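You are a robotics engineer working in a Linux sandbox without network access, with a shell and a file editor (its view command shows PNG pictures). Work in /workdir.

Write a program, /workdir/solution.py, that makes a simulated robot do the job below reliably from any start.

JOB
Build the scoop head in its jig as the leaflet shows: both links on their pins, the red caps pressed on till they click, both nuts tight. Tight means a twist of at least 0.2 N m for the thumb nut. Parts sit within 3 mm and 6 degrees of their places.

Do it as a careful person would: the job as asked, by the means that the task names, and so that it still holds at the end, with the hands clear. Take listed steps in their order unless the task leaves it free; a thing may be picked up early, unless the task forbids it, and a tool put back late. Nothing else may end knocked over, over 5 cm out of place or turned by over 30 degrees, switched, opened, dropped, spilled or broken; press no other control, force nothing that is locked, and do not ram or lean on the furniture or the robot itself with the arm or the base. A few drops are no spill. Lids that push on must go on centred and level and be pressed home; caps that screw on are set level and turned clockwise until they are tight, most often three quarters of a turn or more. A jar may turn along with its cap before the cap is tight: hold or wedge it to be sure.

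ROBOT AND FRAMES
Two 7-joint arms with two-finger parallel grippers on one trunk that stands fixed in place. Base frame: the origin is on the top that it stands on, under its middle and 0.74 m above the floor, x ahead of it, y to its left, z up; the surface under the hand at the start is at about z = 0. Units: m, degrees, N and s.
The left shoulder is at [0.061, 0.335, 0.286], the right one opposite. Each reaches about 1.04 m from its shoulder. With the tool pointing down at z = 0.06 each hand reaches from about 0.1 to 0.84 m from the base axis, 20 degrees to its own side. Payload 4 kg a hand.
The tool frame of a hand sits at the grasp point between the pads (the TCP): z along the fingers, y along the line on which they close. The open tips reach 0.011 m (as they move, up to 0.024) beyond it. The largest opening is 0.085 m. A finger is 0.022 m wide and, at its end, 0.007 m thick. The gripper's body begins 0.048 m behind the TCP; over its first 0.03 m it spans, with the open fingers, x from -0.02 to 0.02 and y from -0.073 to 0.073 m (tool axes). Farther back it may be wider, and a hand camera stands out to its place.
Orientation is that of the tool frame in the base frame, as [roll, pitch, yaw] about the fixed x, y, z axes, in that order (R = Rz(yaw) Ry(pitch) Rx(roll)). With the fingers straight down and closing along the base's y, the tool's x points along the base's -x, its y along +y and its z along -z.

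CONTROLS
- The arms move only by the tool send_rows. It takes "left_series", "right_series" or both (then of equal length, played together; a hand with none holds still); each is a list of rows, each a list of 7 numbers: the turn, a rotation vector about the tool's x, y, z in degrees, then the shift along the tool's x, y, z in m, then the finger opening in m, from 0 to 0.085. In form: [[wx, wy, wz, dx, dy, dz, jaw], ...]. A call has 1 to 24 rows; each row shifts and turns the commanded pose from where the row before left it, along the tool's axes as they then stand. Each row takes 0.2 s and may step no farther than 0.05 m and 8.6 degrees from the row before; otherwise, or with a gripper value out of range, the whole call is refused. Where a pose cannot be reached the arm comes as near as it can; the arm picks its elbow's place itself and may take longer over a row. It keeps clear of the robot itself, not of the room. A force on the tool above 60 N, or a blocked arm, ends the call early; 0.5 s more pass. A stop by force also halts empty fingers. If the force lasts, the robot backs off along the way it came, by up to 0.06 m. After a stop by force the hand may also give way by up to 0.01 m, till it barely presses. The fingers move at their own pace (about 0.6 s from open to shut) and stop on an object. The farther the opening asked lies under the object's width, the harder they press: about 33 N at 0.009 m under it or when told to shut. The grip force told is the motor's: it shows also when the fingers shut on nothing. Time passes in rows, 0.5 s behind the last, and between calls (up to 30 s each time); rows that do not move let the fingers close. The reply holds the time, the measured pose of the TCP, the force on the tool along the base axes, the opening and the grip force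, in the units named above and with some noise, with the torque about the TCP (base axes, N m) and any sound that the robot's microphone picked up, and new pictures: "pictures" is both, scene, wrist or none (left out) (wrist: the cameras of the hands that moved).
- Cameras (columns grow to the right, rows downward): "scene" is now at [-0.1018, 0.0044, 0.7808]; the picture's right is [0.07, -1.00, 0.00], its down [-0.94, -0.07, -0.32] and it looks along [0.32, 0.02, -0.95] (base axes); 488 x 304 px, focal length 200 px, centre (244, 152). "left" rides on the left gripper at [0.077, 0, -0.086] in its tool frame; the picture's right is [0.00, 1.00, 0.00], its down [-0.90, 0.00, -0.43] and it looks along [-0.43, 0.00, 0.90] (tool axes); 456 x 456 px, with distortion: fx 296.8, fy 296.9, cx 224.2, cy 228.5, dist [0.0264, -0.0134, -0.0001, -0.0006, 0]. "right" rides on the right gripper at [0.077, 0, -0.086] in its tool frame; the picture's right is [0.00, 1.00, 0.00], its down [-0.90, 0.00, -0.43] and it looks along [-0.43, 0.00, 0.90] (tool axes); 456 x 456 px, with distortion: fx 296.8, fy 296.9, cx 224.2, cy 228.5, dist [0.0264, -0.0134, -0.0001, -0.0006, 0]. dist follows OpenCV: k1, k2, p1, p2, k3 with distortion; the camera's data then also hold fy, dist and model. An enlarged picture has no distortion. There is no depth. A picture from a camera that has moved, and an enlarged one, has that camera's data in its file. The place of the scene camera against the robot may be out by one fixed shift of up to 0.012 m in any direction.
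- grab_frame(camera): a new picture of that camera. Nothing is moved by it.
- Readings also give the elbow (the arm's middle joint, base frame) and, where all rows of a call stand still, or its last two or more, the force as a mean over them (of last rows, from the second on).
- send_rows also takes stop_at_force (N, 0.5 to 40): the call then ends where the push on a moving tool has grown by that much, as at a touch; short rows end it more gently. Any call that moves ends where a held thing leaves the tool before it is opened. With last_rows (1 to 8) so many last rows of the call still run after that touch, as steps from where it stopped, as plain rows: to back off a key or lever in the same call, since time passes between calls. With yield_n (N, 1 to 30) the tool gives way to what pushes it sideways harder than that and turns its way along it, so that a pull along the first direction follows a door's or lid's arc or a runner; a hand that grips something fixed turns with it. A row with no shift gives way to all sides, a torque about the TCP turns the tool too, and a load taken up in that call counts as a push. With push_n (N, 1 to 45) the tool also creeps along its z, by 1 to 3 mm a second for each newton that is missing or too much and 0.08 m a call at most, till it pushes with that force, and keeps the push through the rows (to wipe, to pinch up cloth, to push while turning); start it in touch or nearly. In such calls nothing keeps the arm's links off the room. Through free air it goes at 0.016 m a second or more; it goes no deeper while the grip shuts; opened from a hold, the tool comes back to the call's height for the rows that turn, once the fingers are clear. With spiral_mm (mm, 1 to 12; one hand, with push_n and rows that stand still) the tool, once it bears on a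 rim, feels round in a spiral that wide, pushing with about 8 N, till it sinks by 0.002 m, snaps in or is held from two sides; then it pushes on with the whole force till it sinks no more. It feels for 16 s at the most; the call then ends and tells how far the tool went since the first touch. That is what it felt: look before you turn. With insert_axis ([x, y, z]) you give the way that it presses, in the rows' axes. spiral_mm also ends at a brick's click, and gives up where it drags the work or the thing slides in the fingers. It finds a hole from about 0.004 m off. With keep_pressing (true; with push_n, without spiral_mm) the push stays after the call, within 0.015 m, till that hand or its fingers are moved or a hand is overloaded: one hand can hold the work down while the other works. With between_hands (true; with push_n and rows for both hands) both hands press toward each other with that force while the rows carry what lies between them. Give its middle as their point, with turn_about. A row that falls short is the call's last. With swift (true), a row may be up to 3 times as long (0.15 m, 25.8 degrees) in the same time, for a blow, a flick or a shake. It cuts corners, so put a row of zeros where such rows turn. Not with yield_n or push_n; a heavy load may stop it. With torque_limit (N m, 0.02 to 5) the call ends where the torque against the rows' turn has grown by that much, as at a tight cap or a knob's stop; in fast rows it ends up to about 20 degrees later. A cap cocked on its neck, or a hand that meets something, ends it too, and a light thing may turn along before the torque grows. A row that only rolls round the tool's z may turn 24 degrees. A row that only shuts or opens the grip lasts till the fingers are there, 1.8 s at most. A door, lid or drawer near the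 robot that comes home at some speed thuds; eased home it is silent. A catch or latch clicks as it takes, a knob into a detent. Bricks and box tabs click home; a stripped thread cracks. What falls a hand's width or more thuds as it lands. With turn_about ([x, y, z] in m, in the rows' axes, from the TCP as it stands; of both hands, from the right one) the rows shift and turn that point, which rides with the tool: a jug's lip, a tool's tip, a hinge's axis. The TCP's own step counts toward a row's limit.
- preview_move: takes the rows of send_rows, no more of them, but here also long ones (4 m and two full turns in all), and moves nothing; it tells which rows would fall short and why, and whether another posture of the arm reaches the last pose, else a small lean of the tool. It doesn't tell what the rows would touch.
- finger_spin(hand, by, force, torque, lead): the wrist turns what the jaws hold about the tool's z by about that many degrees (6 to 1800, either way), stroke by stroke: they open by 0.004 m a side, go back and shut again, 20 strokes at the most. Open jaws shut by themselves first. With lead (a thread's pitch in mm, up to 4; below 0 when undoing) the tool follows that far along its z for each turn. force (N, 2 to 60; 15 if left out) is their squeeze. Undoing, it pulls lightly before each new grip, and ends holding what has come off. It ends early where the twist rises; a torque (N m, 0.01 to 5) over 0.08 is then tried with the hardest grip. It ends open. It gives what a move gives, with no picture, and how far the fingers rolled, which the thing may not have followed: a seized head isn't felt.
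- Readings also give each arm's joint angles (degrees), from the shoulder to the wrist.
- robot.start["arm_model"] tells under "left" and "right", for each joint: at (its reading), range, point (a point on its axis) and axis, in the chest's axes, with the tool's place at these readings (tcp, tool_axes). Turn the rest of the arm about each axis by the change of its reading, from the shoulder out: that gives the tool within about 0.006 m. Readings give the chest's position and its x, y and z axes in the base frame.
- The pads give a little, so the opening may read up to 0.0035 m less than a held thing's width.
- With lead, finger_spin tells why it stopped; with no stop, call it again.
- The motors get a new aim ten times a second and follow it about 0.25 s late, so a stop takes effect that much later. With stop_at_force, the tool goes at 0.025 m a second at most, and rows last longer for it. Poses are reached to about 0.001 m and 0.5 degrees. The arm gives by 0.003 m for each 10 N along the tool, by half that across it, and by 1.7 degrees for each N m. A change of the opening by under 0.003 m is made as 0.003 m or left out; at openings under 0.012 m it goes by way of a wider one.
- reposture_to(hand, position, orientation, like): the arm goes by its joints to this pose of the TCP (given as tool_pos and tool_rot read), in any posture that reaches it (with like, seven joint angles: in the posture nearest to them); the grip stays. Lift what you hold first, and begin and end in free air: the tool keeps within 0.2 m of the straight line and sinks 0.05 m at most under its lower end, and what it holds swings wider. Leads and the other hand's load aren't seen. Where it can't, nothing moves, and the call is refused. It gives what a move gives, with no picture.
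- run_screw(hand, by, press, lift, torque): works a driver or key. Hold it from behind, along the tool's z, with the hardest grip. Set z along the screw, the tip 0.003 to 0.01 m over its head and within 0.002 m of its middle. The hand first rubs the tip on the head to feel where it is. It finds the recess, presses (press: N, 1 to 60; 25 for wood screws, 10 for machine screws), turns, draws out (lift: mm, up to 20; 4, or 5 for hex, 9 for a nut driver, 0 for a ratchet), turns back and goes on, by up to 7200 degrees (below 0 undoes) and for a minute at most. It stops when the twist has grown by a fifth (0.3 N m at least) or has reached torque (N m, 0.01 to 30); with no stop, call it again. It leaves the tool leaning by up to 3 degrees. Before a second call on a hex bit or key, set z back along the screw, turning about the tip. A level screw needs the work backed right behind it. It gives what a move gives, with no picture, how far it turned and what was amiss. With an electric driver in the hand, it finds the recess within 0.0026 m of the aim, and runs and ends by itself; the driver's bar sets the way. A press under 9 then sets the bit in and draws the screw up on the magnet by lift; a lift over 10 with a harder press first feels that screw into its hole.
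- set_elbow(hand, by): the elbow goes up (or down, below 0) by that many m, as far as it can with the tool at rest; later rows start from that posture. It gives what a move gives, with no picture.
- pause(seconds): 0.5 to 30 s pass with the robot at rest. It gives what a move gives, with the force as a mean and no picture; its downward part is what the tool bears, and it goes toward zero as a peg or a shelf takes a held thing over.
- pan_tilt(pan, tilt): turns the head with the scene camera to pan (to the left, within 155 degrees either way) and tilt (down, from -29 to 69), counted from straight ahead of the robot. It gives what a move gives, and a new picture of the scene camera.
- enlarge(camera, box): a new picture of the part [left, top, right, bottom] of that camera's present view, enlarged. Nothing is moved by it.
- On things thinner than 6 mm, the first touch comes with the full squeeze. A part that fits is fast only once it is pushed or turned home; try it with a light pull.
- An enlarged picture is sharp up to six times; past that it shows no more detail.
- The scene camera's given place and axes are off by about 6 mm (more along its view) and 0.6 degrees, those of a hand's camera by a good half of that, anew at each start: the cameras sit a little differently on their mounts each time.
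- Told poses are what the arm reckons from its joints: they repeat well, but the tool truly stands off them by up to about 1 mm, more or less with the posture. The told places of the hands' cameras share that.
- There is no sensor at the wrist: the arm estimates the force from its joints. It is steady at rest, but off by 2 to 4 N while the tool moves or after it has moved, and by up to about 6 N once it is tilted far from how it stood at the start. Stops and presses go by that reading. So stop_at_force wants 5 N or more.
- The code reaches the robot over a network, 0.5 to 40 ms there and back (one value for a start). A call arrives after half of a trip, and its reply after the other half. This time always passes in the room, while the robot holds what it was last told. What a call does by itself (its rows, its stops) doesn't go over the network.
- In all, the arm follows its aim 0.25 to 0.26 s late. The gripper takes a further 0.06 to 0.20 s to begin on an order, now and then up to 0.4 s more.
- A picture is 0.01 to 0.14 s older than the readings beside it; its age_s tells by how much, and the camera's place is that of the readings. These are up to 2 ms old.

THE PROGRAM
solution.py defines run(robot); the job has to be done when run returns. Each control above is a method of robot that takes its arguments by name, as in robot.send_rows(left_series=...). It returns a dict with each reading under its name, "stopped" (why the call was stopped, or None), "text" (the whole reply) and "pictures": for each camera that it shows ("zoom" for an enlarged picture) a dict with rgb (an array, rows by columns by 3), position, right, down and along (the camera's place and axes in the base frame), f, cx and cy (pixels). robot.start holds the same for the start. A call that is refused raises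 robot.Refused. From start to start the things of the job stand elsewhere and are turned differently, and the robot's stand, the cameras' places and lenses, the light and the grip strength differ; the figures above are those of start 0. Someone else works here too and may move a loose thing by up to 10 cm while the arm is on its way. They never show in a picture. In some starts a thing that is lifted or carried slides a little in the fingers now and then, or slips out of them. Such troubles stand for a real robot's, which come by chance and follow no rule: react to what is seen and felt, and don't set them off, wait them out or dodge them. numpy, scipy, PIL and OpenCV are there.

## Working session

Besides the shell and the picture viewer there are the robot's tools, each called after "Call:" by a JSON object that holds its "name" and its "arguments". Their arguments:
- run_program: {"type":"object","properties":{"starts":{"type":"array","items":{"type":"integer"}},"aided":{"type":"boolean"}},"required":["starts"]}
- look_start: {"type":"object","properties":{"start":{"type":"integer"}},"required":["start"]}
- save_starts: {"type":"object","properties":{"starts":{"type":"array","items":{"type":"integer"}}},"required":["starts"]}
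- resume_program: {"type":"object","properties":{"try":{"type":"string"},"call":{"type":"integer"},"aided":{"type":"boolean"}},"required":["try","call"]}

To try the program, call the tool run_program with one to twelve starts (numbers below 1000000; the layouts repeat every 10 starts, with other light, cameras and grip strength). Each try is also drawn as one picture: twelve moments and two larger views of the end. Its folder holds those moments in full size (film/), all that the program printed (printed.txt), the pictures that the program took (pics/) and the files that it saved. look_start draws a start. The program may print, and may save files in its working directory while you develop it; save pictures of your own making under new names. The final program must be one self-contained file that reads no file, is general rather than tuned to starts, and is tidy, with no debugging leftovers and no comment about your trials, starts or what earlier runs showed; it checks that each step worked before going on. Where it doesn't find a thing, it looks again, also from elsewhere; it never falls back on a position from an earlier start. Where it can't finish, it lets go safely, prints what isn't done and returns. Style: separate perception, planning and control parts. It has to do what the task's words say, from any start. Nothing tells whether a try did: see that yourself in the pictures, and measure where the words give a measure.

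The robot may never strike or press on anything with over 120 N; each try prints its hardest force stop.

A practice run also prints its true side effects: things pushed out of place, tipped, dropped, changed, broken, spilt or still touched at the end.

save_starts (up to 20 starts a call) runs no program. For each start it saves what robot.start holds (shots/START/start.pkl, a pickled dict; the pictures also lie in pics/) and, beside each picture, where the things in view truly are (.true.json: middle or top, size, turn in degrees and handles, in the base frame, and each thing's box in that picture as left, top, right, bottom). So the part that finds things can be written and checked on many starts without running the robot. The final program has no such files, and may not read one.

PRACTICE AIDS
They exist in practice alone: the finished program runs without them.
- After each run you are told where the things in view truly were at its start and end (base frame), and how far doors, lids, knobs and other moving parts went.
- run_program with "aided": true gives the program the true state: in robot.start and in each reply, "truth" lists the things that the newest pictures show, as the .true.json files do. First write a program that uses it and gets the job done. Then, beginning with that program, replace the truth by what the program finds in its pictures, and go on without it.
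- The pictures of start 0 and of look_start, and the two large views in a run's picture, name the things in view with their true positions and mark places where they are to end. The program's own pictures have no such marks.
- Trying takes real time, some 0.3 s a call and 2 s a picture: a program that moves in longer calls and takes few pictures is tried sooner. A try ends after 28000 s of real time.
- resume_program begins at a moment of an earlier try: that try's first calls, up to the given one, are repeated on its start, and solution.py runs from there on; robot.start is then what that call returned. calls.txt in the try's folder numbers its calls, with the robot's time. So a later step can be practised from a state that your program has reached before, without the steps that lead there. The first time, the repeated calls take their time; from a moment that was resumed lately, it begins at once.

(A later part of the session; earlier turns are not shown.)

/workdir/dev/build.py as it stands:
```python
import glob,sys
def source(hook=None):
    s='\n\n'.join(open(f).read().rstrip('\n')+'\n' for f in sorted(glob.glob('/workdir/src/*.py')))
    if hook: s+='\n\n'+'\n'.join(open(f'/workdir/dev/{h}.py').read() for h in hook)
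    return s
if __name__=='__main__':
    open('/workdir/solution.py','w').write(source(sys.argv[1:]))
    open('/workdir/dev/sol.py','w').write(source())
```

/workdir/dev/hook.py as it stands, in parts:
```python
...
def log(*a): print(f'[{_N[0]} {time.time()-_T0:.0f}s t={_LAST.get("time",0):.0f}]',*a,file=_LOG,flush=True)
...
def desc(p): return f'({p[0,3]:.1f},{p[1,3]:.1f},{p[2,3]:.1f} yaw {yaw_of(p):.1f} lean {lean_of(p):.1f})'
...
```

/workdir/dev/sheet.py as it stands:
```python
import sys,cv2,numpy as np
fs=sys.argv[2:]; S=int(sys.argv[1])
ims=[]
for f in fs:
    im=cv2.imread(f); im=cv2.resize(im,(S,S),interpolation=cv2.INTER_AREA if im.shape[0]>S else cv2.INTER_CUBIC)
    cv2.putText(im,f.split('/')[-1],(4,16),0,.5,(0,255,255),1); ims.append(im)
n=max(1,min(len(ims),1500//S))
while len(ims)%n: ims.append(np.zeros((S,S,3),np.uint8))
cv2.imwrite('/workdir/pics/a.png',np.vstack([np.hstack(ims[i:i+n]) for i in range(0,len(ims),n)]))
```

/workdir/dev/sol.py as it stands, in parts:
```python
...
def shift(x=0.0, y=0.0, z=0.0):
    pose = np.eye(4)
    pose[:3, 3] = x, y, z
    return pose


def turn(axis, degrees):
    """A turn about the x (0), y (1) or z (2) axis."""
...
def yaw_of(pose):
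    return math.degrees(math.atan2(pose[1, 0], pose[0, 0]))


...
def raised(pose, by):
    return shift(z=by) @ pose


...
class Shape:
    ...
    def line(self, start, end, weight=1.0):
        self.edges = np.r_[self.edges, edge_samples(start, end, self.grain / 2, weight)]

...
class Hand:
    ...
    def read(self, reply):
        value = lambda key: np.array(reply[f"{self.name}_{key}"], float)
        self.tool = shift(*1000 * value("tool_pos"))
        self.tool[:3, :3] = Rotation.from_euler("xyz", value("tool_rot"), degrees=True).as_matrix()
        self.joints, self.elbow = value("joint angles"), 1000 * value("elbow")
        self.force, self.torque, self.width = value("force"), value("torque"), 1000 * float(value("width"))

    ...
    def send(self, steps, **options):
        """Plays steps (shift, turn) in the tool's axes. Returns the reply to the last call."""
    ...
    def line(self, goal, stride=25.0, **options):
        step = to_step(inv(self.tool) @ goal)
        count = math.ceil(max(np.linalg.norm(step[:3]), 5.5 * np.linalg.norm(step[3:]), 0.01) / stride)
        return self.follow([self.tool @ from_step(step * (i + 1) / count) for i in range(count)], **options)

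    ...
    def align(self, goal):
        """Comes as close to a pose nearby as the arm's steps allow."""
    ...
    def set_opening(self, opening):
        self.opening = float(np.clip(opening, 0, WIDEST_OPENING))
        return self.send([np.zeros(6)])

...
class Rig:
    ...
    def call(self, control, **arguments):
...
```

```bash
cd /workdir; grep -n "NUT" src/*.py | cut -c1-220; grep -n "def tip_reach" -A6 src/*.py
```

```text
src/20_models.py:167:PLATE_TOP, BLOCK_TOP, LINK_LEVEL, CAP_LEVEL, COVER_LEVEL, NUT_LEVEL = 21.3, 52.0, 61.0, 69.0, 71.0, 79.0
src/20_models.py:170:LINK_SPAN, NUT_PITCH = 70.25, 1.0
src/20_models.py:363:BUSH, SLIDER, LINK, CAP, COVER, NUT = make_bush(), make_slider(), make_link(), make_cap(), make_cover(), make_nut()
src/20_models.py:364:PARTS_LIST = {JAWS[1]: 1, JAWS[-1]: 1, BUSH: 2, SLIDER: 1, LINK: 2, CAP: 2, COVER: 1, NUT: 2}
src/30_perception.py:464:         LINK: (ORANGE, 120, 2200), CAP: (RED, 50, 500), BUSH: (YELLOW, 25, 400), NUT: (DARK, 250, 1500)}
src/30_perception.py:495:    least_share, least_support = (0.45, 0.56) if shape in (NUT, SLIDER) else (0.3, 0.35)
src/60_control.py:147:        reply = self.rig.call("finger_spin", hand=self.name, by=1800, force=15, torque=torque, lead=NUT_PITCH)
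src/70_job.py:60:        *(Step(f"{name} nut", NUT, lambda _, x=x: shift(x, 0, NUT_LEVEL), STUD_TOP, Job.screw_down, (0, 0, 5.2))
src/70_job.py:552:        fast = step.shape is NUT or step.shape is CAP and self.rig.heard_click()
src/20_models.py:405:def tip_reach(opening):
src/20_models.py-406-    """How far the fingertips stand beyond the TCP; they swing on short links."""
src/20_models.py-407-    return math.sqrt(57.5 ** 2 - (opening / 2 - 5.5) ** 2) - 33.1
src/20_models.py-408-
src/20_models.py-409-
src/20_models.py-410-@lru_cache
src/20_models.py-411-def finger_balls(opening):
```

```bash
cd /workdir; grep -n "heard" runs/037_start84/log.txt | cut -c1-80,200-420; ls runs/037_start84; tail -22 runs/037_start84/calls.txt | cut -c1-200; cat runs/037_start84/printed.txt; ls runs/037_start84/st | tail; sed -n 340,362p src/20_models.py
```

```text
585:[352 566s t=435]   . send_rows l 4 {'stop_at_force': 12} [ 264.2 -146.4   98rd: snap
678:[402 655s t=495]   . send_rows l 4 {'stop_at_force': 12} [ 191.7 -147.9   97heard: snap
calls.txt
film
film.png
log.txt
ov
pics
printed.txt
solution.py
st
511 820.3 s send_rows
512 822.2 s send_rows
513 825.2 s send_rows
514 826.2 s pause
515 826.2 s enlarge
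516 826.2 s enlarge
517 827.0 s send_rows
518 827.9 s send_rows
519 828.6 s send_rows
520 830.8 s send_rows
521 831.5 s send_rows
522 894.1 s finger_spin
523 965.8 s finger_spin
524 1035.4 s finger_spin
525 1104.9 s finger_spin
526 1182.1 s finger_spin
527 1221.1 s finger_spin
528 1223.1 s finger_spin
529 1225.1 s finger_spin
530 1226.2 s send_rows
531 1226.9 s send_rows
532 1228.2 s send_rows
right jaw: the right jaw does not lie as it did
Stopped: the back nut did not get tight. Not done: back nut.
calls 532 real 1565 sim 1228.2
0502_view.pkl
0503_fit_loose_nut.pkl
0503_view.pkl
0507_fit_loose_nut.pkl
0507_view.pkl
0512_held_back_nut.pkl
0515_view.pkl
0516_fit_held_nut.pkl
0516_fit_jig.pkl
0516_view.pkl
    shape.patch(-60, 60, -80, 80, 8, 7, 9, WOOD | ORANGE)
    return shape


def make_leaflet():
    """A sheet that leans back along its y axis, with its stand under it."""
    shape = Shape("leaflet", NOT_BLUE, 20, (0, 0, 132))
    profile = [(-96.5, 0), (100, 0), (58, 267), (48, 267)]
    shape.solids = Solids.prism(profile, -210, 210).moved(turn(2, 90) @ turn(0, 90))
    shape.corners = np.array([(x, y, z) for x in (-210, 210) for y, z in profile], float)
    sheet = np.array([(-210, -96.5, 2), (210, -96.5, 2), (210, 48, 265), (-210, 48, 265)])
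    for start, end in zip(sheet, np.roll(sheet, -1, 0)):
        shape.line(start, end)
    for up in (0.03, 0.12, 0.25, 0.4, 0.6):
        y, z = 144.5 * up - 96.5, 265 * up
        shape.patch(-200, 200, y, y, z, 9, 1)
        shape.patch(-222, 222, y, y, z, 2, 1, BLUE)
    shape.patch(-200, 200, -108, -108, 0, 12, 1, BLUE)
    return shape


JIG, BOARD, LEAFLET = make_jig(), make_board(), make_leaflet()
JAWS = {1: make_jaw(1), -1: make_jaw(-1)}
```

```bash
cd /workdir; cat dev/cfg.py; cat dev/hook.py 2>/dev/null | head -150; ls dev
```

```text
import json,sys,subprocess
c=dict(trace='calibrate search look_at_part examine hand_over look_at_load choose pick put_down aim slide_on insert make_way lay_aside press seen_in_place stand_back close_up push_forward'.split())
for a in sys.argv[1:]:
    k,v=a.split('=');c[k]=int(v) if v.isdigit() else v
json.dump(c,open('/workdir/dev/cfg.json','w'))
subprocess.run(['python3','/workdir/dev/build.py','hook'])
# ---------------- dev hook ----------------
import pickle, os, time, traceback, json, io, functools
np.set_printoptions(precision=2,suppress=True,linewidth=220,legacy='1.25')
CFG=json.load(open('/workdir/dev/cfg.json'))
_G=globals(); _T0=time.time(); _LOG=open('log.txt','w'); _N=[0]; _LAST={}; _SHOTS=[]; _TRUE={}
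def log(*a): print(f'[{_N[0]} {time.time()-_T0:.0f}s t={_LAST.get("time",0):.0f}]',*a,file=_LOG,flush=True)
class Proxy:
    def __init__(s,r): s.__dict__['r']=r
    def __getattr__(s,n):
        f=getattr(s.r,n)
        if n in('start','Refused'): return f
        def g(**k):
            _N[0]+=1
            try: r=f(**k)
            except Exception as e:
                log('  REFUSED',n,e); raise
            if 'time' in r: _LAST.update(r)
            tr=r.get('truth') or []
            if isinstance(tr,dict): tr=[t for k in tr.values() if isinstance(k,list) for t in k]
            for t in tr:
                if 'centre' not in t: continue
                c=np.array(t['centre'])*1000; old=_TRUE.setdefault(t['name'],[])
                if c[2]<90 and not any(math.dist(o[0],c)<4 and abs(o[1]-t.get('tilt',0))<8 for o in old):
                    old.append((c,t.get('tilt',0))); log('  TRUE',t['name'],c.round(1),'tilt',t.get('tilt'))
            if n not in('enlarge','grab_frame'):
                h='left' if 'left_series' in k or k.get('hand')=='left' else 'right'
                o={a:b for a,b in k.items() if a not in('left_series','right_series','hand','position','orientation','like')}
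                rows=k.get(h+'_series')
                extra=[l for l in r['text'].split('\n') if l.strip() and not l.startswith(('time','left_','right_','chest','head pan'))]
                log('  .',n,h[0],len(rows) if rows else '',o or '',np.array(r[h+'_tool_pos'])*1000,np.array(r[h+'_tool_rot']),'w',round(r[h+'_width']*1000,1),'F',np.array(r[h+'_force']),'|',' '.join(extra)[:400])
            return r
        return g
_SH={s.name:s for s in [JIG,BOARD,LEAFLET,*PARTS_LIST]}
class _P(pickle.Pickler):
    def persistent_id(s,o):
        if isinstance(o,Shape): return ('shape',o.name)
        if isinstance(o,Proxy): return ('robot','')
        if isinstance(o,type) and _G.get(o.__name__) is o and o.__module__==Job.__module__: return ('cls',o.__name__)
def _load(path,robot):
    class U(pickle.Unpickler):
        def persistent_load(s,p): return _SH[p[1]] if p[0]=='shape' else robot if p[0]=='robot' else _G[p[1]]
    return U(open(path,'rb')).load()
def save(name,obj): 
    os.makedirs('st',exist_ok=True); _P(open(f'st/{_N[0]:04d}_{name.replace(" ","_")}.pkl','wb')).dump(obj)
def desc(p): return f'({p[0,3]:.1f},{p[1,3]:.1f},{p[2,3]:.1f} yaw {yaw_of(p):.1f} lean {lean_of(p):.1f})'
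def overlay(v,things,name):
    k=1.5 if len(v.rgb)<600 else 1
    im=cv2.resize(v.rgb,None,fx=k,fy=k,interpolation=cv2.INTER_CUBIC);im=(255*(im/255.)**.7).astype(np.uint8)
    for t in things:
        eye=carry(inv(t.pose),v.eye);e=t.shape.edges_from(eye);e=e[~t.shape.solids.grown(-.15).hide(eye,e[:,:3])]
        P=carry(t.pose,e[:,:3]);P=P[~balls_hide(v.robot_balls,v.eye,P)]
        for u in v.project(P):
            if abs(u).max()<4000: cv2.circle(im,(int(((u[0]+.5)*k-.5)*16),int(((u[1]+.5)*k-.5)*16)),16,(255,0,255),-1,cv2.LINE_AA,4)
    os.makedirs('ov',exist_ok=True); cv2.imwrite(f'ov/{v.n:04d}_{name.replace(" ","_")}.png',im[...,::-1])
_vinit=View.__init__
def _vi(s,*a):
    _vinit(s,*a); s.n=_N[0]
    if CFG.get('views',1): save('view',dict(s.__dict__))
View.__init__=_vi
_fit=fit_edges; _QUIET=[0]
def fit_edges(views,shape,guess,prior,reach,others=Solids()):
    f=_fit(views,shape,guess,prior,reach,others)
    if not _QUIET[0]:
        log('    fit',shape.name,[v.n for v in views],desc(f.pose),'d',to_step(inv(guess)@f.pose),'sup',round(f.support,2))
        for v in views[-1:]: overlay(v,[Thing(shape,f.pose)],shape.name)
        if CFG.get('views',1): save('fit_'+shape.name,([v.n for v in views],shape,guess,prior,reach,others.pieces,f.pose))
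    return f
_upd=Scene.update
def _u(s,v):
    _QUIET[0]+=1; t=time.time(); _upd(s,v); _QUIET[0]-=1
    log('  update',round(time.time()-t,1),'s','; '.join(f'{t.shape.name} {t.centre[0]:.0f},{t.centre[1]:.0f},{t.pose[2,3]:.0f}' for t in s.loose)); overlay(v,s.loose+s.assembly(),'scene')
Scene.update=_u
def trace(cls,name,show=lambda r:''):
    f=getattr(cls,name)
    @functools.wraps(f)
    def g(s,*a,**k):
        t=time.time(); log(name,*[getattr(x,'name',None) or (desc(x) if isinstance(x,np.ndarray) and x.shape==(4,4) else '') for x in a])
        try: r=f(s,*a,**k)
        except (Trouble,GiveUp) as e:
            if not getattr(e,'logged',0): log('  !!',type(e).__name__,e); e.logged=1
            raise
        x=show(r)
        if x: log(f'  {name} ->',x,f'{time.time()-t:.1f}s')
        return r
    setattr(cls,name,g)
def dplan(r):
    h,p=r; return f'{h.name} {p.part.shape.name} at {desc(p.part.pose)} grasp {desc(p.grasp)} open {p.opening} merit {p.merit:.0f} direct {p.direct} onward {p.onward is not None} rest {lean_of(p.hold.rest):.0f} goal {desc(p.goal)}'
for n in CFG.get('trace',[]):
    if hasattr(Job,n): trace(Job,n,dplan if n=='choose' else lambda r:str(r) if isinstance(r,(bool,float,np.floating)) else '')
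_cal=calibrate
def calibrate(m,s):
    r=_cal(m,s); log('  calib',*([to_step(inv(m)@r[0]),desc(r[1]),[to_step(inv(r[1])@t@r[0]@inv(t@m)@f.pose) for t,f in s]] if r else ['FAILED'])); return r
def quiet(name,show):
    f=_G[name]
    def g(*a,**k):
        _QUIET[0]+=1
        try: r=f(*a,**k)
        finally: _QUIET[0]-=1
        if not _QUIET[0]:
            views,shape,guess=show(*a)
            log('    '+name,shape.name,[v.n for v in views],desc(r.pose),'d',to_step(inv(guess)@r.pose),'sup',round(r.support,2)); overlay(views[0],[Thing(shape,r.pose)],shape.name)
            if CFG.get('views',1): save(name+'_'+shape.name,([v.n for v in views],shape,guess,r.pose))
        return r
    _G[name]=g
quiet('fit_loose',lambda vs,p,o:(vs,p.shape,p.pose))
quiet('fit_fallen',lambda vs,sh,m,*a:(vs[::-1],sh,shift(*m)))
_sus=Scene.suspects
def _s(s,v,sh):
    _QUIET[0]+=1; t=time.time(); r=_sus(s,v,sh); _QUIET[0]-=1
    log('  suspects',v.n,round(time.time()-t,1),'s',[f'{t.centre.round()} {lean_of(t.pose):.0f}' for t in r]); overlay(v,r,'suspects'); return r
Scene.suspects=_s
_fly=Hand.fly; _RNG=np.random.default_rng(); _DROP={}
def _fl(s,route,room):
    if s.held and route and CFG.get('drop') and _LAST.get('step') not in _DROP:
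        _DROP[_LAST['step']]=d=(_RNG.random()*100<CFG['drop']) if not CFG.get('only') else any(x in _LAST['step'] for x in CFG['only'].split(','))
        if d:
            P=[p for leg in route for p in leg]; k=int(_RNG.integers(len(P)))+1
            for i in range(0,k,14): s.follow(P[i:min(k,i+14)])
            log('=== INJECT DROP',s.held.shape.name,desc(s.tool))
            s.set_opening(min(85,s.hold.width+14)); s.set_opening(0); s.check_load()
    return _fly(s,route,room)
Hand.fly=_fl
quiet('fit_held',lambda v,h,t:([v],h.shape,t@h.pose))
quiet('best_fit',lambda vs,sh,gs,*a:(vs,sh,gs[0]))
_do=Job.do
class Halt(BaseException): pass
def _d(s,step):
    save('job_'+step.name,s); log('=== STEP',step.name); _LAST['step']=step.name
    if step.name==CFG.get('stop'): raise Halt
    try: return _do(s,step)
    except (Trouble,GiveUp) as e:
        if not getattr(e,'logged',0): log('  !!',type(e).__name__,e)
        raise
    except Exception:
        log('  !! CRASH',traceback.format_exc()); raise
Job.do=_d
_fin=Job.put_in
def _f(s,hand,step,seat):
    save('held_'+step.name,(s,hand,step.name,seat))
    if step.name==CFG.get('hold'): raise Halt
    return _fin(s,hand,step,seat)
Job.put_in=_f
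_tidy=Hand.tidy_posture
def _t(s,room):
    p=s.model.posture(s.tool)
    if 0: log('    drift',np.round(s.joints-p),'q',np.round(s.joints),'elbow',round(math.dist(s.elbow,s.model.frames(p)[0])))
    return _tidy(s,room)
Hand.tidy_posture=_t
def run(robot):
    robot=Proxy(robot)
_e.py
_l.py
_t.py
_v.py
base.py
build.py
cache_0.pkl
cache_1.pkl
cache_10.pkl
cache_11.pkl
cache_12.pkl
cache_13.pkl
cache_14.pkl
cache_15.pkl
cache_16.pkl
cache_17.pkl
cache_18.pkl
cache_19.pkl
cache_2.pkl
cache_20.pkl
cache_21.pkl
cache_22.pkl
cache_23.pkl
cache_24.pkl
cache_25.pkl
cache_26.pkl
cache_27.pkl
cache_28.pkl
cache_29.pkl
cache_3.pkl
cache_30.pkl
cache_31.pkl
cache_32.pkl
cache_33.pkl
cache_34.pkl
cache_35.pkl
cache_36.pkl
cache_37.pkl
cache_5.pkl
cache_6.pkl
cache_7.pkl
cache_8.pkl
cache_9.pkl
cfg.json
cfg.py
checks.py
colstat.py
dbg.py
drops.py
dry.py
dry_scenes.pkl
ed.py
exams.py
fp.pkl
fp.py
fp2.py
heldbench.pkl
heldbench.py
heldset.py
hook.py
jigbench.py
jigfit.pkl
jigfit2.pkl
lg.sh
links.py
m_jig.py
m_jig2.py
m_parts.py
m_parts2.py
meas.py
mont.py
o.txt
o2.txt
off.py
scenes.pkl
settle.py
sheet.py
sliderbench.pkl
sliderbench.py
sliderx.py
slides.py
sol.py
src_024
src_025
src_025b
src_028
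src_029
src_036
src_037
src_mid
t1.py
t3.sh
t_drop.py
t_plan.py
t_scene.py
t_sus.py
t_take.py
top.py
tri.py
unused.py
x1.py
x2.py
```

```bash
cd /workdir; sed -n 149,200p dev/hook.py; cat dev/x1.py; grep -n "def make_nut" -A22 src/20_models.py; sed -n 1,75p src/70_job.py
```

```text
def run(robot):
    robot=Proxy(robot)
    try:
        if CFG.get('resume'):
            _N[0]=int(os.path.basename(CFG['resume'])[:4]); job=_load(CFG['resume'],robot)
            if isinstance(job,tuple):
                job,hand,name,seat=job; step=[x for x in leaflet_steps() if x.name==name][0]
                _G.update(hand=hand,step=step,seat=seat)
                if not CFG.get('exec'):
                    try: job.put_in(hand,step,seat)
                    except Trouble: job.recover()
        else: job=Job(robot)
        if CFG.get('exec'): exec(open(CFG['exec']).read(),{**_G,'job':job,'robot':robot})
        else: job.run()
    except Halt: print('halt')
    except Exception:
        log(traceback.format_exc()); print(traceback.format_exc()[-500:])
    print('calls',_N[0],'real',round(time.time()-_T0),'sim',_LAST.get('time'))
for h in job.rig.hands: h.read(robot.start); h.opening=h.width
hand.held=None
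pose=hand.tool.copy(); pose[2,3]=79.5
job.holds={'back bush':(hand,pose)}
job.scene.fitted['back bush']=Thing(BUSH,step.seat(job.scene.fitted))
_N[0]=186; robot.start.setdefault('pictures',{})['scene']={'rgb':np.zeros((304,488,3))}
for st in leaflet_steps()[3:5]: job.persist(st)
320:def make_nut():
321-    shape = Shape("nut", DARK, 3, (0, 0, 13), 0, Grip([(0, 0)], 18.0, 12.0, 26.5))
322-    shape.roughness, shape.patch_paints = 0.25, [DARK, DARK | NEUTRAL]
323-    shape.rod(0, 0, 9.4, 0, 6, 0.5)
324-    shape.rod(0, 0, 13, 6, 17, 0.7)
325-    shape.block(circle(0, 0, 11.7), 17, 18)
326-    for radius, z, weight in ((11.7, 18, 1), (3.25, 18, 2), (12.8, 17, 0), (13, 6, 0.7), (9.4, 0, 0.3), (3.25, 0, 2)):
327-        shape.arc(0, 0, radius, z, weight)
328-    shape.mark(at_height(circle(0, 0, 7, 8), 17))
329-    for z in (9, 17):
330-        shape.mark(at_height(circle(0, 0, 11, 12), z))
331-    return shape
332-
333-
334-def make_board():
335-    """The small wooden board that a link lies on."""
336-    shape = Shape("board", WOOD, 10, (0, 0, 8), 180)
337-    outline = rectangle(-65, 65, -85, 85)
338-    shape.block(outline, 0, 8)
339-    shape.rim(outline, 8)
340-    shape.patch(-60, 60, -80, 80, 8, 7, 9, WOOD | ORANGE)
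341-    return shape
342-
# =============================================================================
# The job
# =============================================================================

@dataclass
class Step:
    """One part of the leaflet's order. Poses and heights are in the jig's frame."""
    name: str
    shape: Shape
    seat: object                # gives the part's pose from the parts fitted so far
    entry: float                # the top of what it goes over
    finish: object              # what brings it home and lets go, once it is over its pins
    short: tuple = (0, 0, 0)    # where it is lowered to, counted from its seat
    rests: bool = True          # whether it bears on something there


TIGHT, TIGHTENING = 0.3, 0.4    # N m, with a margin for the wrist's reckoning
FEELING_PATH = np.r_[[(0, 1.3), (0, 0), (0, -1.4), (1.3, 0), (-1.3, 0)], circle(0, 0, 2.5, 6)[:, ::-1],
                     circle(0, 0, 3.6, 8)[:, ::-1]]


def jaw_pin(fitted, side):
    return carry(fitted[JAWS[side].name].pose, (JAW_PIN[0], side * JAW_PIN[1], 0))[:2]


def slider_lag(fitted):
    """How far the slider stands behind its place."""
    return SLIDER_X - fitted["slider"].pose[0, 3] if "slider" in fitted else 0.0


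def out_of_reach(fitted):
    """Whether the slider, which no link holds yet, stands too far back for one."""
    return slider_lag(fitted) > 1 and all(part.shape is not LINK for part in fitted.values())


def link_seat(fitted, side):
    """Between the slider's pin and the jaw's; it meets the jaw's first, and so stays within that one's play."""
    front, back = jaw_pin(fitted, side), carry(fitted["slider"].pose, (0, side * SLIDER_PIN_Y, 0))[:2]
    along = (front - back) / math.dist(front, back)
    half = np.clip(math.dist(front, back), LINK_SPAN - 1.2, LINK_SPAN + 1.2) / 2
    return flat(*front - along * half, LINK_LEVEL, math.degrees(math.atan2(along[1], along[0])))


def leaflet_steps():
    sides, studs = {"left": 1, "right": -1}.items(), dict(zip(("front", "back"), STUD_XS)).items()
    pin_top = PLATE_TOP + JAW_PIN_TOP
    return [
        Step("left jaw", JAWS[1], lambda _: flat(0, PIVOT_Y, PLATE_TOP, 0.6), PIVOT_TOP, Job.let_go),
        Step("right jaw", JAWS[-1], lambda _: flat(0, -PIVOT_Y, PLATE_TOP, -0.6), PIVOT_TOP, Job.press_down,
             (0, 0, 7.5), rests=False),
        *(Step(f"{name} bush", BUSH, lambda _, x=x: shift(x, 0, BLOCK_TOP), STUD_TOP, Job.let_go)
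          for name, x in studs),
        Step("slider", SLIDER, lambda fitted: shift(SLIDER_X - slider_lag(fitted), 0, BLOCK_TOP), STUD_TOP,
             Job.push_forward, (-4, 0, 0)),
        *(Step(f"{name} link", LINK, lambda fitted, s=side: link_seat(fitted, s), pin_top, Job.let_go)
          for name, side in sides),
        *(Step(f"{name} cap", CAP, lambda fitted, s=side: shift(*jaw_pin(fitted, s), CAP_LEVEL), pin_top,
               Job.snap_on, (0, 0, 1)) for name, side in sides),
        Step("cover", COVER, lambda _: shift(z=COVER_LEVEL), STUD_TOP, Job.let_go),
        *(Step(f"{name} nut", NUT, lambda _, x=x: shift(x, 0, NUT_LEVEL), STUD_TOP, Job.screw_down, (0, 0, 5.2))
          for name, x in studs)]


class Worker:
    """Moves the hands about the table, looks for things and carries them."""

    def __init__(self, robot):
        self.rig = Rig(robot)
        view = self.rig.overview()
        self.scene = Scene(view)
        self.scene.update(view)
        self.margin = WIDE_MARGIN

    # ---- getting about ----
```

```bash
cd /workdir; cat > dev/x1.py <<'E'
for h in job.rig.hands: h.read(robot.start); h.opening=h.width
hand.held=None
_N[0]=524; robot.start.setdefault('pictures',{})['scene']={'rgb':np.zeros((304,488,3))}
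log('start',desc(hand.tool),hand.torque,hand.width,hand.joints)
def tq(tag): log('   TQ',tag,hand.torque,hand.width,yaw_of(hand.tool))
tq('open')
hand.send([[0,0,0,0,0,-20]]*4); tq('back')
hand.set_opening(0); tq('shut')
for i in range(12):
    r=hand.send([[0,0,0,0,0,3]]); tq(i)
    if abs(hand.torque[2])>0.5: break
hand.set_opening(39); tq('open')
hand.send([[0,0,0,0,0,-20]]*2); tq('back')
hand.set_opening(0); tq('shut')
r=hand.send([[0,0,0,0,0,3]]*15,torque_limit=0.3); tq('limit')
hand.set_opening(39); tq('open')
r=job.rig.call("finger_spin", hand=hand.name, by=360, force=30, torque=0.4, lead=1.0); tq('spin')
E
python3 dev/cfg.py resume=/workdir/runs/037_start84/st/0512_held_back_nut.pkl exec=/workdir/dev/x1.py views=0
```

```text
(no output)
```

Call:
{"name": "resume_program", "arguments": {"try": "037_start84", "call": 524}}

```text
start 84: the program ran to its end; ended at 1091 s after 20 calls; force stops 0; side effects: none; picture: runs/038_start84/film.png
truly, at the start (base frame, m): scoop jaw middle [0.112, 0.07, 0.029], turned -9.0 degrees; bush middle [0.36, 0.099, 0.01], turned -44.0 degrees; link middle [0.186, 0.291, 0.019], turned -85.0 degrees; scoop jaw middle [0.246, -0.319, 0.029], turned 84.0 degrees; slider middle [0.201, 0.168, 0.009], turned -100.0 degrees; cover plate middle [0.351, -0.182, 0.004], turned 10.0 degrees; pin cap middle [0.305, 0.088, 0.007], turned -5.0 degrees; thumb nut middle [0.312, 0.267, 0.017], turned 102.0 degrees; scoop leaflet middle [0.526, 0.019, 0.133], turned -82.0 degrees; parts board middle [0.243, 0.297, 0.009], turned -85.0 degrees
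truly, at the end (base frame, m): scoop jaw middle [0.204, -0.167, 0.051], turned 1.0 degrees; bush middle [0.227, -0.05, 0.061], turned -180.0 degrees; link middle [0.251, -0.114, 0.066], turned 110.0 degrees; scoop jaw middle [0.251, -0.167, 0.051], turned 0.0 degrees; link middle [0.203, -0.113, 0.066], turned 70.0 degrees; slider middle [0.227, -0.03, 0.061], turned 0.0 degrees; cover plate middle [0.227, -0.06, 0.075], turned 0.0 degrees; pin cap middle [0.263, -0.146, 0.078], turned -20.0 degrees; thumb nut middle [0.227, -0.05, 0.088], turned -154.0 degrees; scoop leaflet middle [0.526, 0.019, 0.133], turned -82.0 degrees; parts board middle [0.243, 0.297, 0.009], turned -85.0 degrees; parts board middle [0.228, -0.515, 0.009], turned -89.0 degrees; safety goggles middle [0.592, -0.565, 0.037], turned -105.0 degrees
calls 544 real 1565 sim 1090.8
```

```bash
cd /workdir; cut -c1-330 runs/038_start84/log.txt
```

```text
[524 1455s t=0] start (226.6,0.2,109.6 yaw 144.7 lean 179.0) [ 0.02  0.05 -0.08] 39.1 [ 23.9  38.6 -58.4 116.7  45.3  49.9 106.9]
[524 1455s t=0]    TQ open [ 0.02  0.05 -0.08] 39.1 144.7
[525 1457s t=1037]   . send_rows l 4  [226.2  -0.3 110.2] [-179.3    0.3 -135.2] w 39.1 F [ 2.2 -0.8 -0.4] | left joints allow a turn about the tool's z of: [170.0, -280.0]
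[525 1457s t=1037]    TQ back [ 0.21  0.3  -0.06] 39.1 -135.2
[526 1459s t=1038]   . send_rows l 1  [227.1  -0.5 110.4] [-179.1    0.2 -135. ] w 26.5 F [ 4.3 -3.7 -0.7] | left joints allow a turn about the tool's z of: [170.0, -280.0]
[526 1459s t=1038]    TQ shut [ 0.21  0.3  -0.1 ] 26.5 -135.0
[527 1461s t=1038]   . send_rows l 1  [227.3  -0.3 110.4] [-179.1    0.6 -137.7] w 26.5 F [ 6.  -2.6 -1. ] | left joints allow a turn about the tool's z of: [170.0, -290.0]
[527 1461s t=1038]    TQ 0 [0.25 0.39 0.08] 26.5 -137.7
[528 1463s t=1039]   . send_rows l 1  [227.2  -0.4 110.4] [-179.     0.7 -141. ] w 26.5 F [ 5.5 -3.3 -1.2] | left joints allow a turn about the tool's z of: [170.0, -290.0]
[528 1463s t=1039]    TQ 1 [ 0.22  0.4  -0.04] 26.5 -141.0
[529 1464s t=1040]   . send_rows l 1  [227.   -0.6 110.5] [-179.2    0.4 -144.2] w 26.5 F [ 5. -3.  0.] | left joints allow a turn about the tool's z of: [160.0, -290.0]
[529 1464s t=1040]    TQ 2 [ 0.18  0.43 -0.04] 26.5 -144.2
[530 1466s t=1040]   . send_rows l 1  [227.2  -0.5 110.4] [-179.3    0.7 -147. ] w 26.5 F [ 5.5 -2.  -0.2] | left joints allow a turn about the tool's z of: [160.0, -300.0]
[530 1466s t=1040]    TQ 3 [ 0.13  0.39 -0.04] 26.5 -147.0
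[531 1468s t=1041]   . send_rows l 1  [226.8  -0.6 110.4] [-179.1    0.7 -150.2] w 25.8 F [ 5.1 -3.8 -1.2] | left joints allow a turn about the tool's z of: [160.0, -300.0]
[531 1468s t=1041]    TQ 4 [ 0.02  0.38 -0.08] 25.8 -150.2
[532 1470s t=1042]   . send_rows l 1  [227.2  -0.3 110.4] [-179.1    0.7 -152.7] w 25.5 F [ 3.6 -0.4 -1. ] | left joints allow a turn about the tool's z of: [150.0, -300.0]
[532 1470s t=1042]    TQ 5 [-0.17  0.22 -0.04] 25.5 -152.7
[533 1472s t=1043]   . send_rows l 1  [226.7  -0.5 110.4] [-179.1    0.7 -155.4] w 25.5 F [ 3.2 -1.4 -0.9] | left joints allow a turn about the tool's z of: [150.0, -300.0]
[533 1472s t=1043]    TQ 6 [-0.11  0.09  0.11] 25.5 -155.4
[534 1474s t=1043]   . send_rows l 1  [227.2  -0.4 110.5] [-179.3    0.8 -158.6] w 25.8 F [3.3 1.  1.9] | left joints allow a turn about the tool's z of: [150.0, -310.0]
[534 1474s t=1043]    TQ 7 [-0.14  0.2   0.19] 25.8 -158.6
[535 1476s t=1044]   . send_rows l 1  [226.5  -0.6 110.5] [-179.3    1.  -161.9] w 25.8 F [ 4.1 -0.5  1.8] | left joints allow a turn about the tool's z of: [140.0, -310.0]
[535 1476s t=1044]    TQ 8 [-0.01  0.29  0.11] 25.8 -161.9
[536 1477s t=1045]   . send_rows l 1  [226.9  -0.4 110.5] [-179.2    0.7 -164.9] w 26.5 F [ 3.3 -2.5 -1. ] | left joints allow a turn about the tool's z of: [140.0, -310.0]
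[536 1477s t=1045]    TQ 9 [-0.08  0.12  0.26] 26.5 -164.9
[537 1479s t=1045]   . send_rows l 1  [226.6  -0.5 110.4] [-179.5    0.8 -167.9] w 26.5 F [ 1.7 -2.5  0. ] | left joints allow a turn about the tool's z of: [140.0, -320.0]
[537 1479s t=1045]    TQ 10 [0.23 0.07 0.09] 26.5 -167.9
[538 1481s t=1046]   . send_rows l 1  [226.8  -0.4 110.4] [-179.5    0.8 -171.1] w 26.5 F [ 1.4 -1.3 -0.2] | left joints allow a turn about the tool's z of: [140.0, -320.0]
[538 1481s t=1046]    TQ 11 [0.02 0.   0.11] 26.5 -171.1
[539 1482s t=1047]   . send_rows l 1  [226.8  -0.4 110.3] [-179.5    0.8 -171.1] w 39.4 F [ 1.  -0.5 -0.1] | left joints allow a turn about the tool's z of: [140.0, -320.0]
[539 1482s t=1047]    TQ open [-0.02  0.03 -0.05] 39.4 -171.1
[540 1483s t=1048]   . send_rows l 2  [225.9   0.2 110. ] [-179.1    0.4 -131.1] w 39.4 F [ 1.1 -0.4 -0.1] | left joints allow a turn about the tool's z of: [180.0, -210.0]
[540 1483s t=1048]    TQ back [ 0.07  0.12 -0.05] 39.4 -131.1
[541 1486s t=1049]   . send_rows l 1  [226.9  -0.8 110.4] [-178.9    0.4 -131. ] w 25.8 F [ 3.9 -3.8 -0.5] | left joints allow a turn about the tool's z of: [180.0, -210.0]
[541 1486s t=1049]    TQ shut [ 0.3   0.18 -0.01] 25.8 -131.0
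[542 1498s t=1054]   . send_rows l 15 {'torque_limit': 0.3} [226.6  -0.5 110.5] [-179.8    1.1 -176. ] w 26.5 F [ 2.1 -0.6  0.7] | left joints allow a turn about the tool's z of: [130.0, -260.0]
[542 1498s t=1054]    TQ limit [0.08 0.24 0.05] 26.5 -176.0
[543 1500s t=1055]   . send_rows l 1  [226.5  -0.4 110.4] [-179.8    1.1 -176.5] w 39.4 F [ 1.2 -0.5 -1.1] | left joints allow a turn about the tool's z of: [130.0, -260.0]
[543 1500s t=1055]    TQ open [ 0.01  0.22 -0.07] 39.4 -176.5
[544 1565s t=1091]   . finger_spin l  {'by': 360, 'force': 30, 'torque': 0.4, 'lead': 1.0} [227.5  -0.4 111.8] [ 179.8    0.9 -175.5] w 39.4 F [-0.1 -1.  -0.9] | fingers rolled: 360.0 strokes: 4
[544 1565s t=1091]    TQ spin [ 0.14  0.01 -0.02] 39.4 -175.5
```

```bash
cd /workdir; cat > dev/x1.py <<'E'
for h in job.rig.hands: h.read(robot.start); h.opening=h.width
hand.held=None
_N[0]=524; robot.start.setdefault('pictures',{})['scene']={'rgb':np.zeros((304,488,3))}
def truth(tag):
    r=robot.grab_frame(camera=hand.name)
    cv2.imwrite(f'n_{tag}.png',robot.enlarge(camera=hand.name,box=[128,200,328,400])['pictures']['zoom']['rgb'][...,::-1])
    tr=r.get('truth') or []
    if isinstance(tr,dict): tr=[t for k in tr.values() if isinstance(k,list) for t in k]
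    for t in tr:
        if 'nut' in t['name'] or 'cover' in t['name']: log('  T',tag,t)
def tq(tag): log('   TQ',tag,hand.torque,hand.width,yaw_of(hand.tool))
truth('a')
hand.send([[0,0,0,0,0,-20]]*4); tq('back')
hand.set_opening(0); tq('shut')
truth('b')
for i in range(3):
    r=hand.send([[0,0,0,0,0,5]]*6); tq(i)
    truth(f'c{i}')
hand.set_opening(39); tq('open')
hand.line(raised(hand.tool,40),10)
truth('d')
E
python3 dev/cfg.py resume=/workdir/runs/037_start84/st/0512_held_back_nut.pkl exec=/workdir/dev/x1.py views=0
```

```text
(no output)
```

Call:
{"name": "resume_program", "arguments": {"try": "037_start84", "call": 524, "aided": true}}

```text
start 84: the program ran to its end; ended at 1045 s after 19 calls; force stops 0; side effects: none; picture: runs/039_start84/film.png
truly, at the start (base frame, m): scoop jaw middle [0.112, 0.07, 0.029], turned -9.0 degrees; bush middle [0.36, 0.099, 0.01], turned -44.0 degrees; link middle [0.186, 0.291, 0.019], turned -85.0 degrees; scoop jaw middle [0.246, -0.319, 0.029], turned 84.0 degrees; slider middle [0.201, 0.168, 0.009], turned -100.0 degrees; cover plate middle [0.351, -0.182, 0.004], turned 10.0 degrees; pin cap middle [0.305, 0.088, 0.007], turned -5.0 degrees; thumb nut middle [0.312, 0.267, 0.017], turned 102.0 degrees; scoop leaflet middle [0.526, 0.019, 0.133], turned -82.0 degrees; parts board middle [0.243, 0.297, 0.009], turned -85.0 degrees
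truly, at the end (base frame, m): scoop jaw middle [0.204, -0.167, 0.051], turned 1.0 degrees; scoop jaw middle [0.251, -0.167, 0.051], turned 0.0 degrees; link middle [0.203, -0.113, 0.066], turned 70.0 degrees; slider middle [0.227, -0.03, 0.061], turned 0.0 degrees; cover plate middle [0.227, -0.06, 0.075], turned 0.0 degrees; thumb nut middle [0.227, -0.05, 0.088], turned -154.0 degrees; pin cap middle [0.191, -0.147, 0.078], turned 175.0 degrees; thumb nut middle [0.227, 0.0, 0.088], turned 70.0 degrees; scoop leaflet middle [0.526, 0.019, 0.133], turned -82.0 degrees; parts board middle [0.243, 0.297, 0.009], turned -85.0 degrees; parts board middle [0.228, -0.515, 0.009], turned -89.0 degrees; safety goggles middle [0.592, -0.565, 0.037], turned -105.0 degrees
calls 543 real 152 sim 1045.4
```

```bash
cd /workdir; cut -c1-400 runs/039_start84/log.txt | grep -v TRUE; ls runs/039_start84; python3 dev/sheet.py 400 runs/039_start84/n_*.png
```

```text
[526 123s t=0]   T a {'name': 'cover plate', 'centre': [0.227, -0.06, 0.075], 'size': [0.046, 0.148, 0.008], 'yaw': 0.0, 'tilt': 0, 'foot_top_z': [0.071, 0.079]}
[526 123s t=0]   T a {'name': 'thumb nut', 'centre': [0.227, -0.05, 0.088], 'size': [0.027, 0.027, 0.018], 'yaw': -154.0, 'tilt': 0, 'foot_top_z': [0.079, 0.096]}
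[526 123s t=0]   T a {'name': 'thumb nut', 'centre': [0.227, 0.0, 0.088], 'size': [0.027, 0.027, 0.018], 'yaw': 70.0, 'tilt': 0, 'foot_top_z': [0.079, 0.096]}
[527 125s t=1037]   . send_rows l 4  [226.7   0.  110.1] [-179.2    0.4 -135.1] w 39.1 F [ 2.8 -0.8 -0.5] | left joints allow a turn about the tool's z of: [170.0, -280.0]
[527 125s t=1037]    TQ back [ 0.23  0.36 -0.07] 39.1 -135.1
[528 127s t=1038]   . send_rows l 1  [227.3  -0.3 110.4] [-179.1    0.4 -135. ] w 26.5 F [ 4.1 -2.4  0.2] | left joints allow a turn about the tool's z of: [170.0, -280.0]
[528 127s t=1038]    TQ shut [ 0.43  0.37 -0.11] 26.5 -135.0
[530 129s t=1038]   T b {'name': 'cover plate', 'centre': [0.227, -0.06, 0.075], 'size': [0.046, 0.148, 0.008], 'yaw': 0.0, 'tilt': 0, 'foot_top_z': [0.071, 0.079]}
[530 129s t=1038]   T b {'name': 'thumb nut', 'centre': [0.227, -0.05, 0.088], 'size': [0.027, 0.027, 0.018], 'yaw': -154.0, 'tilt': 0, 'foot_top_z': [0.079, 0.096]}
[530 129s t=1038]   T b {'name': 'thumb nut', 'centre': [0.227, 0.0, 0.088], 'size': [0.027, 0.027, 0.018], 'yaw': 70.0, 'tilt': 0, 'foot_top_z': [0.079, 0.096]}
[531 133s t=1040]   . send_rows l 6  [227.   -0.4 110.3] [-179.3    0.8 -164.8] w 26.5 F [ 3.5 -2.2  0.5] | left joints allow a turn about the tool's z of: [140.0, -310.0]
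[531 133s t=1040]    TQ 0 [0.03 0.39 0.08] 26.5 -164.8
[533 135s t=1040]   T c0 {'name': 'cover plate', 'centre': [0.227, -0.06, 0.075], 'size': [0.046, 0.148, 0.008], 'yaw': 0.0, 'tilt': 0, 'foot_top_z': [0.071, 0.079]}
[533 135s t=1040]   T c0 {'name': 'thumb nut', 'centre': [0.227, -0.05, 0.088], 'size': [0.027, 0.027, 0.018], 'yaw': -154.0, 'tilt': 0, 'foot_top_z': [0.079, 0.096]}
[533 135s t=1040]   T c0 {'name': 'thumb nut', 'centre': [0.227, 0.0, 0.088], 'size': [0.027, 0.027, 0.018], 'yaw': 70.0, 'tilt': 0, 'foot_top_z': [0.079, 0.096]}
[534 140s t=1042]   . send_rows l 6  [226.6  -0.  110.2] [-179.9    1.2  165.2] w 26.5 F [ 1.5 -1.5 -0.2] | left joints allow a turn about the tool's z of: [110.0, -340.0]
[534 140s t=1042]    TQ 1 [ 0.04 -0.01  0.18] 26.5 165.20000000000002
[536 142s t=1042]   T c1 {'name': 'cover plate', 'centre': [0.227, -0.06, 0.075], 'size': [0.046, 0.148, 0.008], 'yaw': 0.0, 'tilt': 0, 'foot_top_z': [0.071, 0.079]}
[536 142s t=1042]   T c1 {'name': 'thumb nut', 'centre': [0.227, -0.05, 0.088], 'size': [0.027, 0.027, 0.018], 'yaw': -154.0, 'tilt': 0, 'foot_top_z': [0.079, 0.096]}
[536 142s t=1042]   T c1 {'name': 'thumb nut', 'centre': [0.227, 0.0, 0.088], 'size': [0.027, 0.027, 0.018], 'yaw': 70.0, 'tilt': 0, 'foot_top_z': [0.079, 0.096]}
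[537 146s t=1043]   . send_rows l 6  [226.9   0.3 110.2] [179.9   0.9 135. ] w 26.5 F [ 1.8  0.6 -0.3] | left joints allow a turn about the tool's z of: [80.0, -360.0]
[537 146s t=1043]    TQ 2 [-0.13  0.11  0.18] 26.5 135.0
[539 148s t=1043]   T c2 {'name': 'cover plate', 'centre': [0.227, -0.06, 0.075], 'size': [0.046, 0.148, 0.008], 'yaw': 0.0, 'tilt': 0, 'foot_top_z': [0.071, 0.079]}
[539 148s t=1043]   T c2 {'name': 'thumb nut', 'centre': [0.227, -0.05, 0.088], 'size': [0.027, 0.027, 0.018], 'yaw': -154.0, 'tilt': 0, 'foot_top_z': [0.079, 0.096]}
[539 148s t=1043]   T c2 {'name': 'thumb nut', 'centre': [0.227, 0.0, 0.088], 'size': [0.027, 0.027, 0.018], 'yaw': 70.0, 'tilt': 0, 'foot_top_z': [0.079, 0.096]}
[540 149s t=1044]   . send_rows l 1  [226.9   0.3 110.2] [179.9   0.9 134.9] w 39.4 F [ 1.6  0.4 -1. ] | left joints allow a turn about the tool's z of: [80.0, -360.0]
[540 149s t=1044]    TQ open [-0.12  0.11 -0.07] 39.4 134.9
[541 151s t=1045]   . send_rows l 4  [226.2  -0.4 149.9] [179.9   0.9 135. ] w 39.4 F [ 1.6 -1.1 -0.3] | left joints allow a turn about the tool's z of: [90.0, -360.0]
[543 152s t=1045]   T d {'name': 'cover plate', 'centre': [0.227, -0.06, 0.075], 'size': [0.046, 0.148, 0.008], 'yaw': 0.0, 'tilt': 0, 'foot_top_z': [0.071, 0.079]}
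[543 152s t=1045]   T d {'name': 'thumb nut', 'centre': [0.227, -0.05, 0.088], 'size': [0.027, 0.027, 0.018], 'yaw': -154.0, 'tilt': 0, 'foot_top_z': [0.079, 0.096]}
[543 152s t=1045]   T d {'name': 'thumb nut', 'centre': [0.227, 0.0, 0.088], 'size': [0.027, 0.027, 0.018], 'yaw': 70.0, 'tilt': 0, 'foot_top_z': [0.079, 0.096]}
calls.txt
film
film.png
log.txt
n_a.png
n_b.png
n_c0.png
n_c1.png
n_c2.png
n_d.png
pics
printed.txt
solution.py
```

View /workdir/pics/a.png

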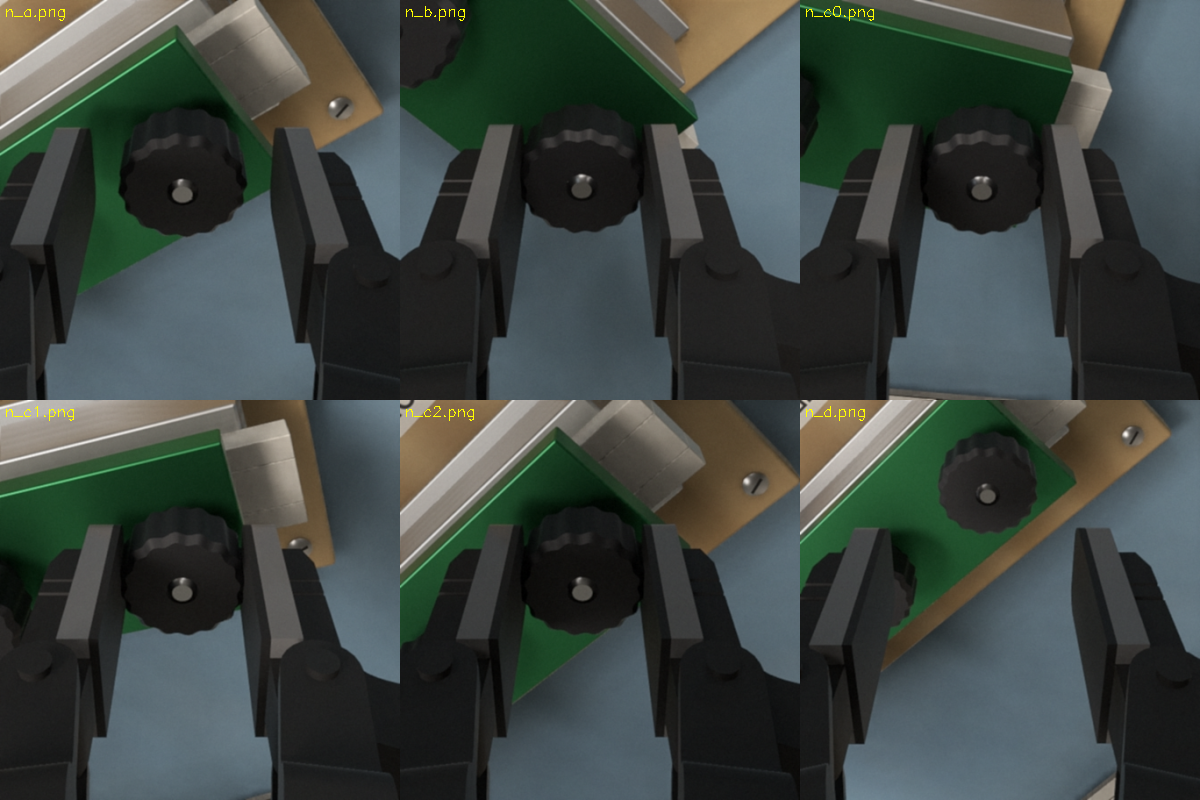

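```bash
cd /workdir; cat > dev/x1.py <<'E'
for h in job.rig.hands: h.read(robot.start); h.opening=h.width
hand.held=None
_N[0]=524; robot.start.setdefault('pictures',{})['scene']={'rgb':np.zeros((304,488,3))}
def truth(tag):
    r=robot.grab_frame(camera=hand.name)
    tr=r.get('truth') or []
    if isinstance(tr,dict): tr=[t for k in tr.values() if isinstance(k,list) for t in k]
    log('  T',tag,[(t['centre'],t['yaw']) for t in tr if 'nut' in t['name']])
def trial(tag,y,z,x=227.3):
    hand.set_opening(39)
    g=shift(x,y,z)@turn(2,-120)@turn(0,180)
    if abs(hand.tool[1,3]-y)>10:
        hand.line(raised(hand.tool,30),10); hand.line(raised(g,30),10)
    hand.align(g)
    b=hand.torque[2]
    r=hand.set_opening(0); gf=r[hand.name+'_gripper_force']
    T=[]
    for i in range(8):
        r=hand.send([[0,0,0,0,0,4]]); T.append((round(hand.torque[2]-b,2),round(hand.width,1),r[hand.name+'_gripper_force']))
        if abs(hand.torque[2]-b)>0.45: break
    log('  TRIAL',tag,gf,T)
    hand.set_opening(39); truth(tag)
trial('back110',0,110.3)
trial('back107',0,107)
trial('back113',0,113)
trial('front110',-50,110.3)
trial('back110',0,110.3)
E
python3 dev/cfg.py resume=/workdir/runs/037_start84/st/0512_held_back_nut.pkl exec=/workdir/dev/x1.py views=0
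```

```text
(no output)
```

Call:
{"name": "resume_program", "arguments": {"try": "037_start84", "call": 524, "aided": true}}

```text
start 84: the program ran to its end; ended at 1112 s after 73 calls; force stops 0; side effects: none; picture: runs/040_start84/film.png
truly, at the start (base frame, m): scoop jaw middle [0.112, 0.07, 0.029], turned -9.0 degrees; bush middle [0.36, 0.099, 0.01], turned -44.0 degrees; link middle [0.186, 0.291, 0.019], turned -85.0 degrees; scoop jaw middle [0.246, -0.319, 0.029], turned 84.0 degrees; slider middle [0.201, 0.168, 0.009], turned -100.0 degrees; cover plate middle [0.351, -0.182, 0.004], turned 10.0 degrees; pin cap middle [0.305, 0.088, 0.007], turned -5.0 degrees; thumb nut middle [0.312, 0.267, 0.017], turned 102.0 degrees; scoop leaflet middle [0.526, 0.019, 0.133], turned -82.0 degrees; parts board middle [0.243, 0.297, 0.009], turned -85.0 degrees
truly, at the end (base frame, m): scoop jaw middle [0.204, -0.167, 0.051], turned 1.0 degrees; scoop jaw middle [0.251, -0.167, 0.051], turned 0.0 degrees; link middle [0.203, -0.113, 0.066], turned 70.0 degrees; slider middle [0.227, -0.03, 0.061], turned 0.0 degrees; cover plate middle [0.227, -0.06, 0.075], turned 0.0 degrees; thumb nut middle [0.227, -0.05, 0.088], turned -155.0 degrees; thumb nut middle [0.227, 0.0, 0.088], turned 68.0 degrees; scoop leaflet middle [0.526, 0.019, 0.133], turned -82.0 degrees; parts board middle [0.243, 0.297, 0.009], turned -85.0 degrees; parts board middle [0.228, -0.515, 0.009], turned -89.0 degrees; safety goggles middle [0.592, -0.565, 0.037], turned -105.0 degrees
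calls 597 real 271 sim 1112.0
```

```bash
cd /workdir; grep "TRIAL\|  T \|Trace\|Error" runs/040_start84/log.txt | cut -c1-400
```

```text
[538 160s t=1055]   TRIAL back110 21.0 [(0.16, 25.5, 21.1), (0.18, 25.8, 21.3), (0.1, 25.8, 20.9), (0.09, 26.5, 20.7), (0.06, 26.5, 20.8), (0.03, 26.5, 20.8), (0.06, 26.5, 20.4), (0.01, 25.8, 20.7)]
[540 162s t=1056]   T back110 [([0.227, -0.05, 0.088], -154.0), ([0.227, 0.0, 0.088], 70.0)]
[552 185s t=1069]   TRIAL back107 21.2 [(0.37, 25.5, 21.4), (0.38, 25.5, 20.4), (0.45, 25.8, 20.5), (0.35, 26.5, 20.2), (0.29, 26.5, 20.7), (0.17, 26.5, 20.9), (0.24, 26.5, 21.2), (0.15, 25.8, 20.5)]
[554 188s t=1070]   T back107 [([0.227, -0.05, 0.088], -154.0), ([0.227, 0.0, 0.088], 69.0)]
[565 213s t=1081]   TRIAL back113 21.1 [(0.02, 25.5, 20.7), (0.39, 25.5, 20.9), (0.37, 25.8, 20.8), (0.3, 26.5, 21.3), (0.28, 26.5, 21.1), (0.19, 26.5, 20.9), (0.14, 26.5, 21.1), (-0.01, 25.8, 20.4)]
[567 216s t=1082]   T back113 [([0.227, -0.05, 0.088], -154.0), ([0.227, 0.0, 0.088], 68.0)]
[580 241s t=1096]   TRIAL front110 20.3 [(0.19, 26.5, 21.1), (0.1, 26.5, 20.7), (-0.01, 26.5, 20.6), (-0.12, 25.8, 20.5), (0.12, 25.5, 20.9), (0.12, 25.8, 21.2), (0.07, 26.5, 21.0), (0.03, 26.5, 20.0)]
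[582 244s t=1097]   T front110 [([0.227, -0.05, 0.088], -155.0), ([0.227, 0.0, 0.088], 68.0)]
[595 269s t=1111]   TRIAL back110 20.6 [(0.04, 25.8, 21.0), (0.23, 25.5, 20.9), (0.29, 25.8, 21.2), (0.24, 26.5, 20.1), (0.15, 26.5, 21.0), (0.18, 26.5, 20.6), (0.1, 26.5, 20.3), (0.08, 25.8, 21.1)]
[597 271s t=1112]   T back110 [([0.227, -0.05, 0.088], -155.0), ([0.227, 0.0, 0.088], 68.0)]
```

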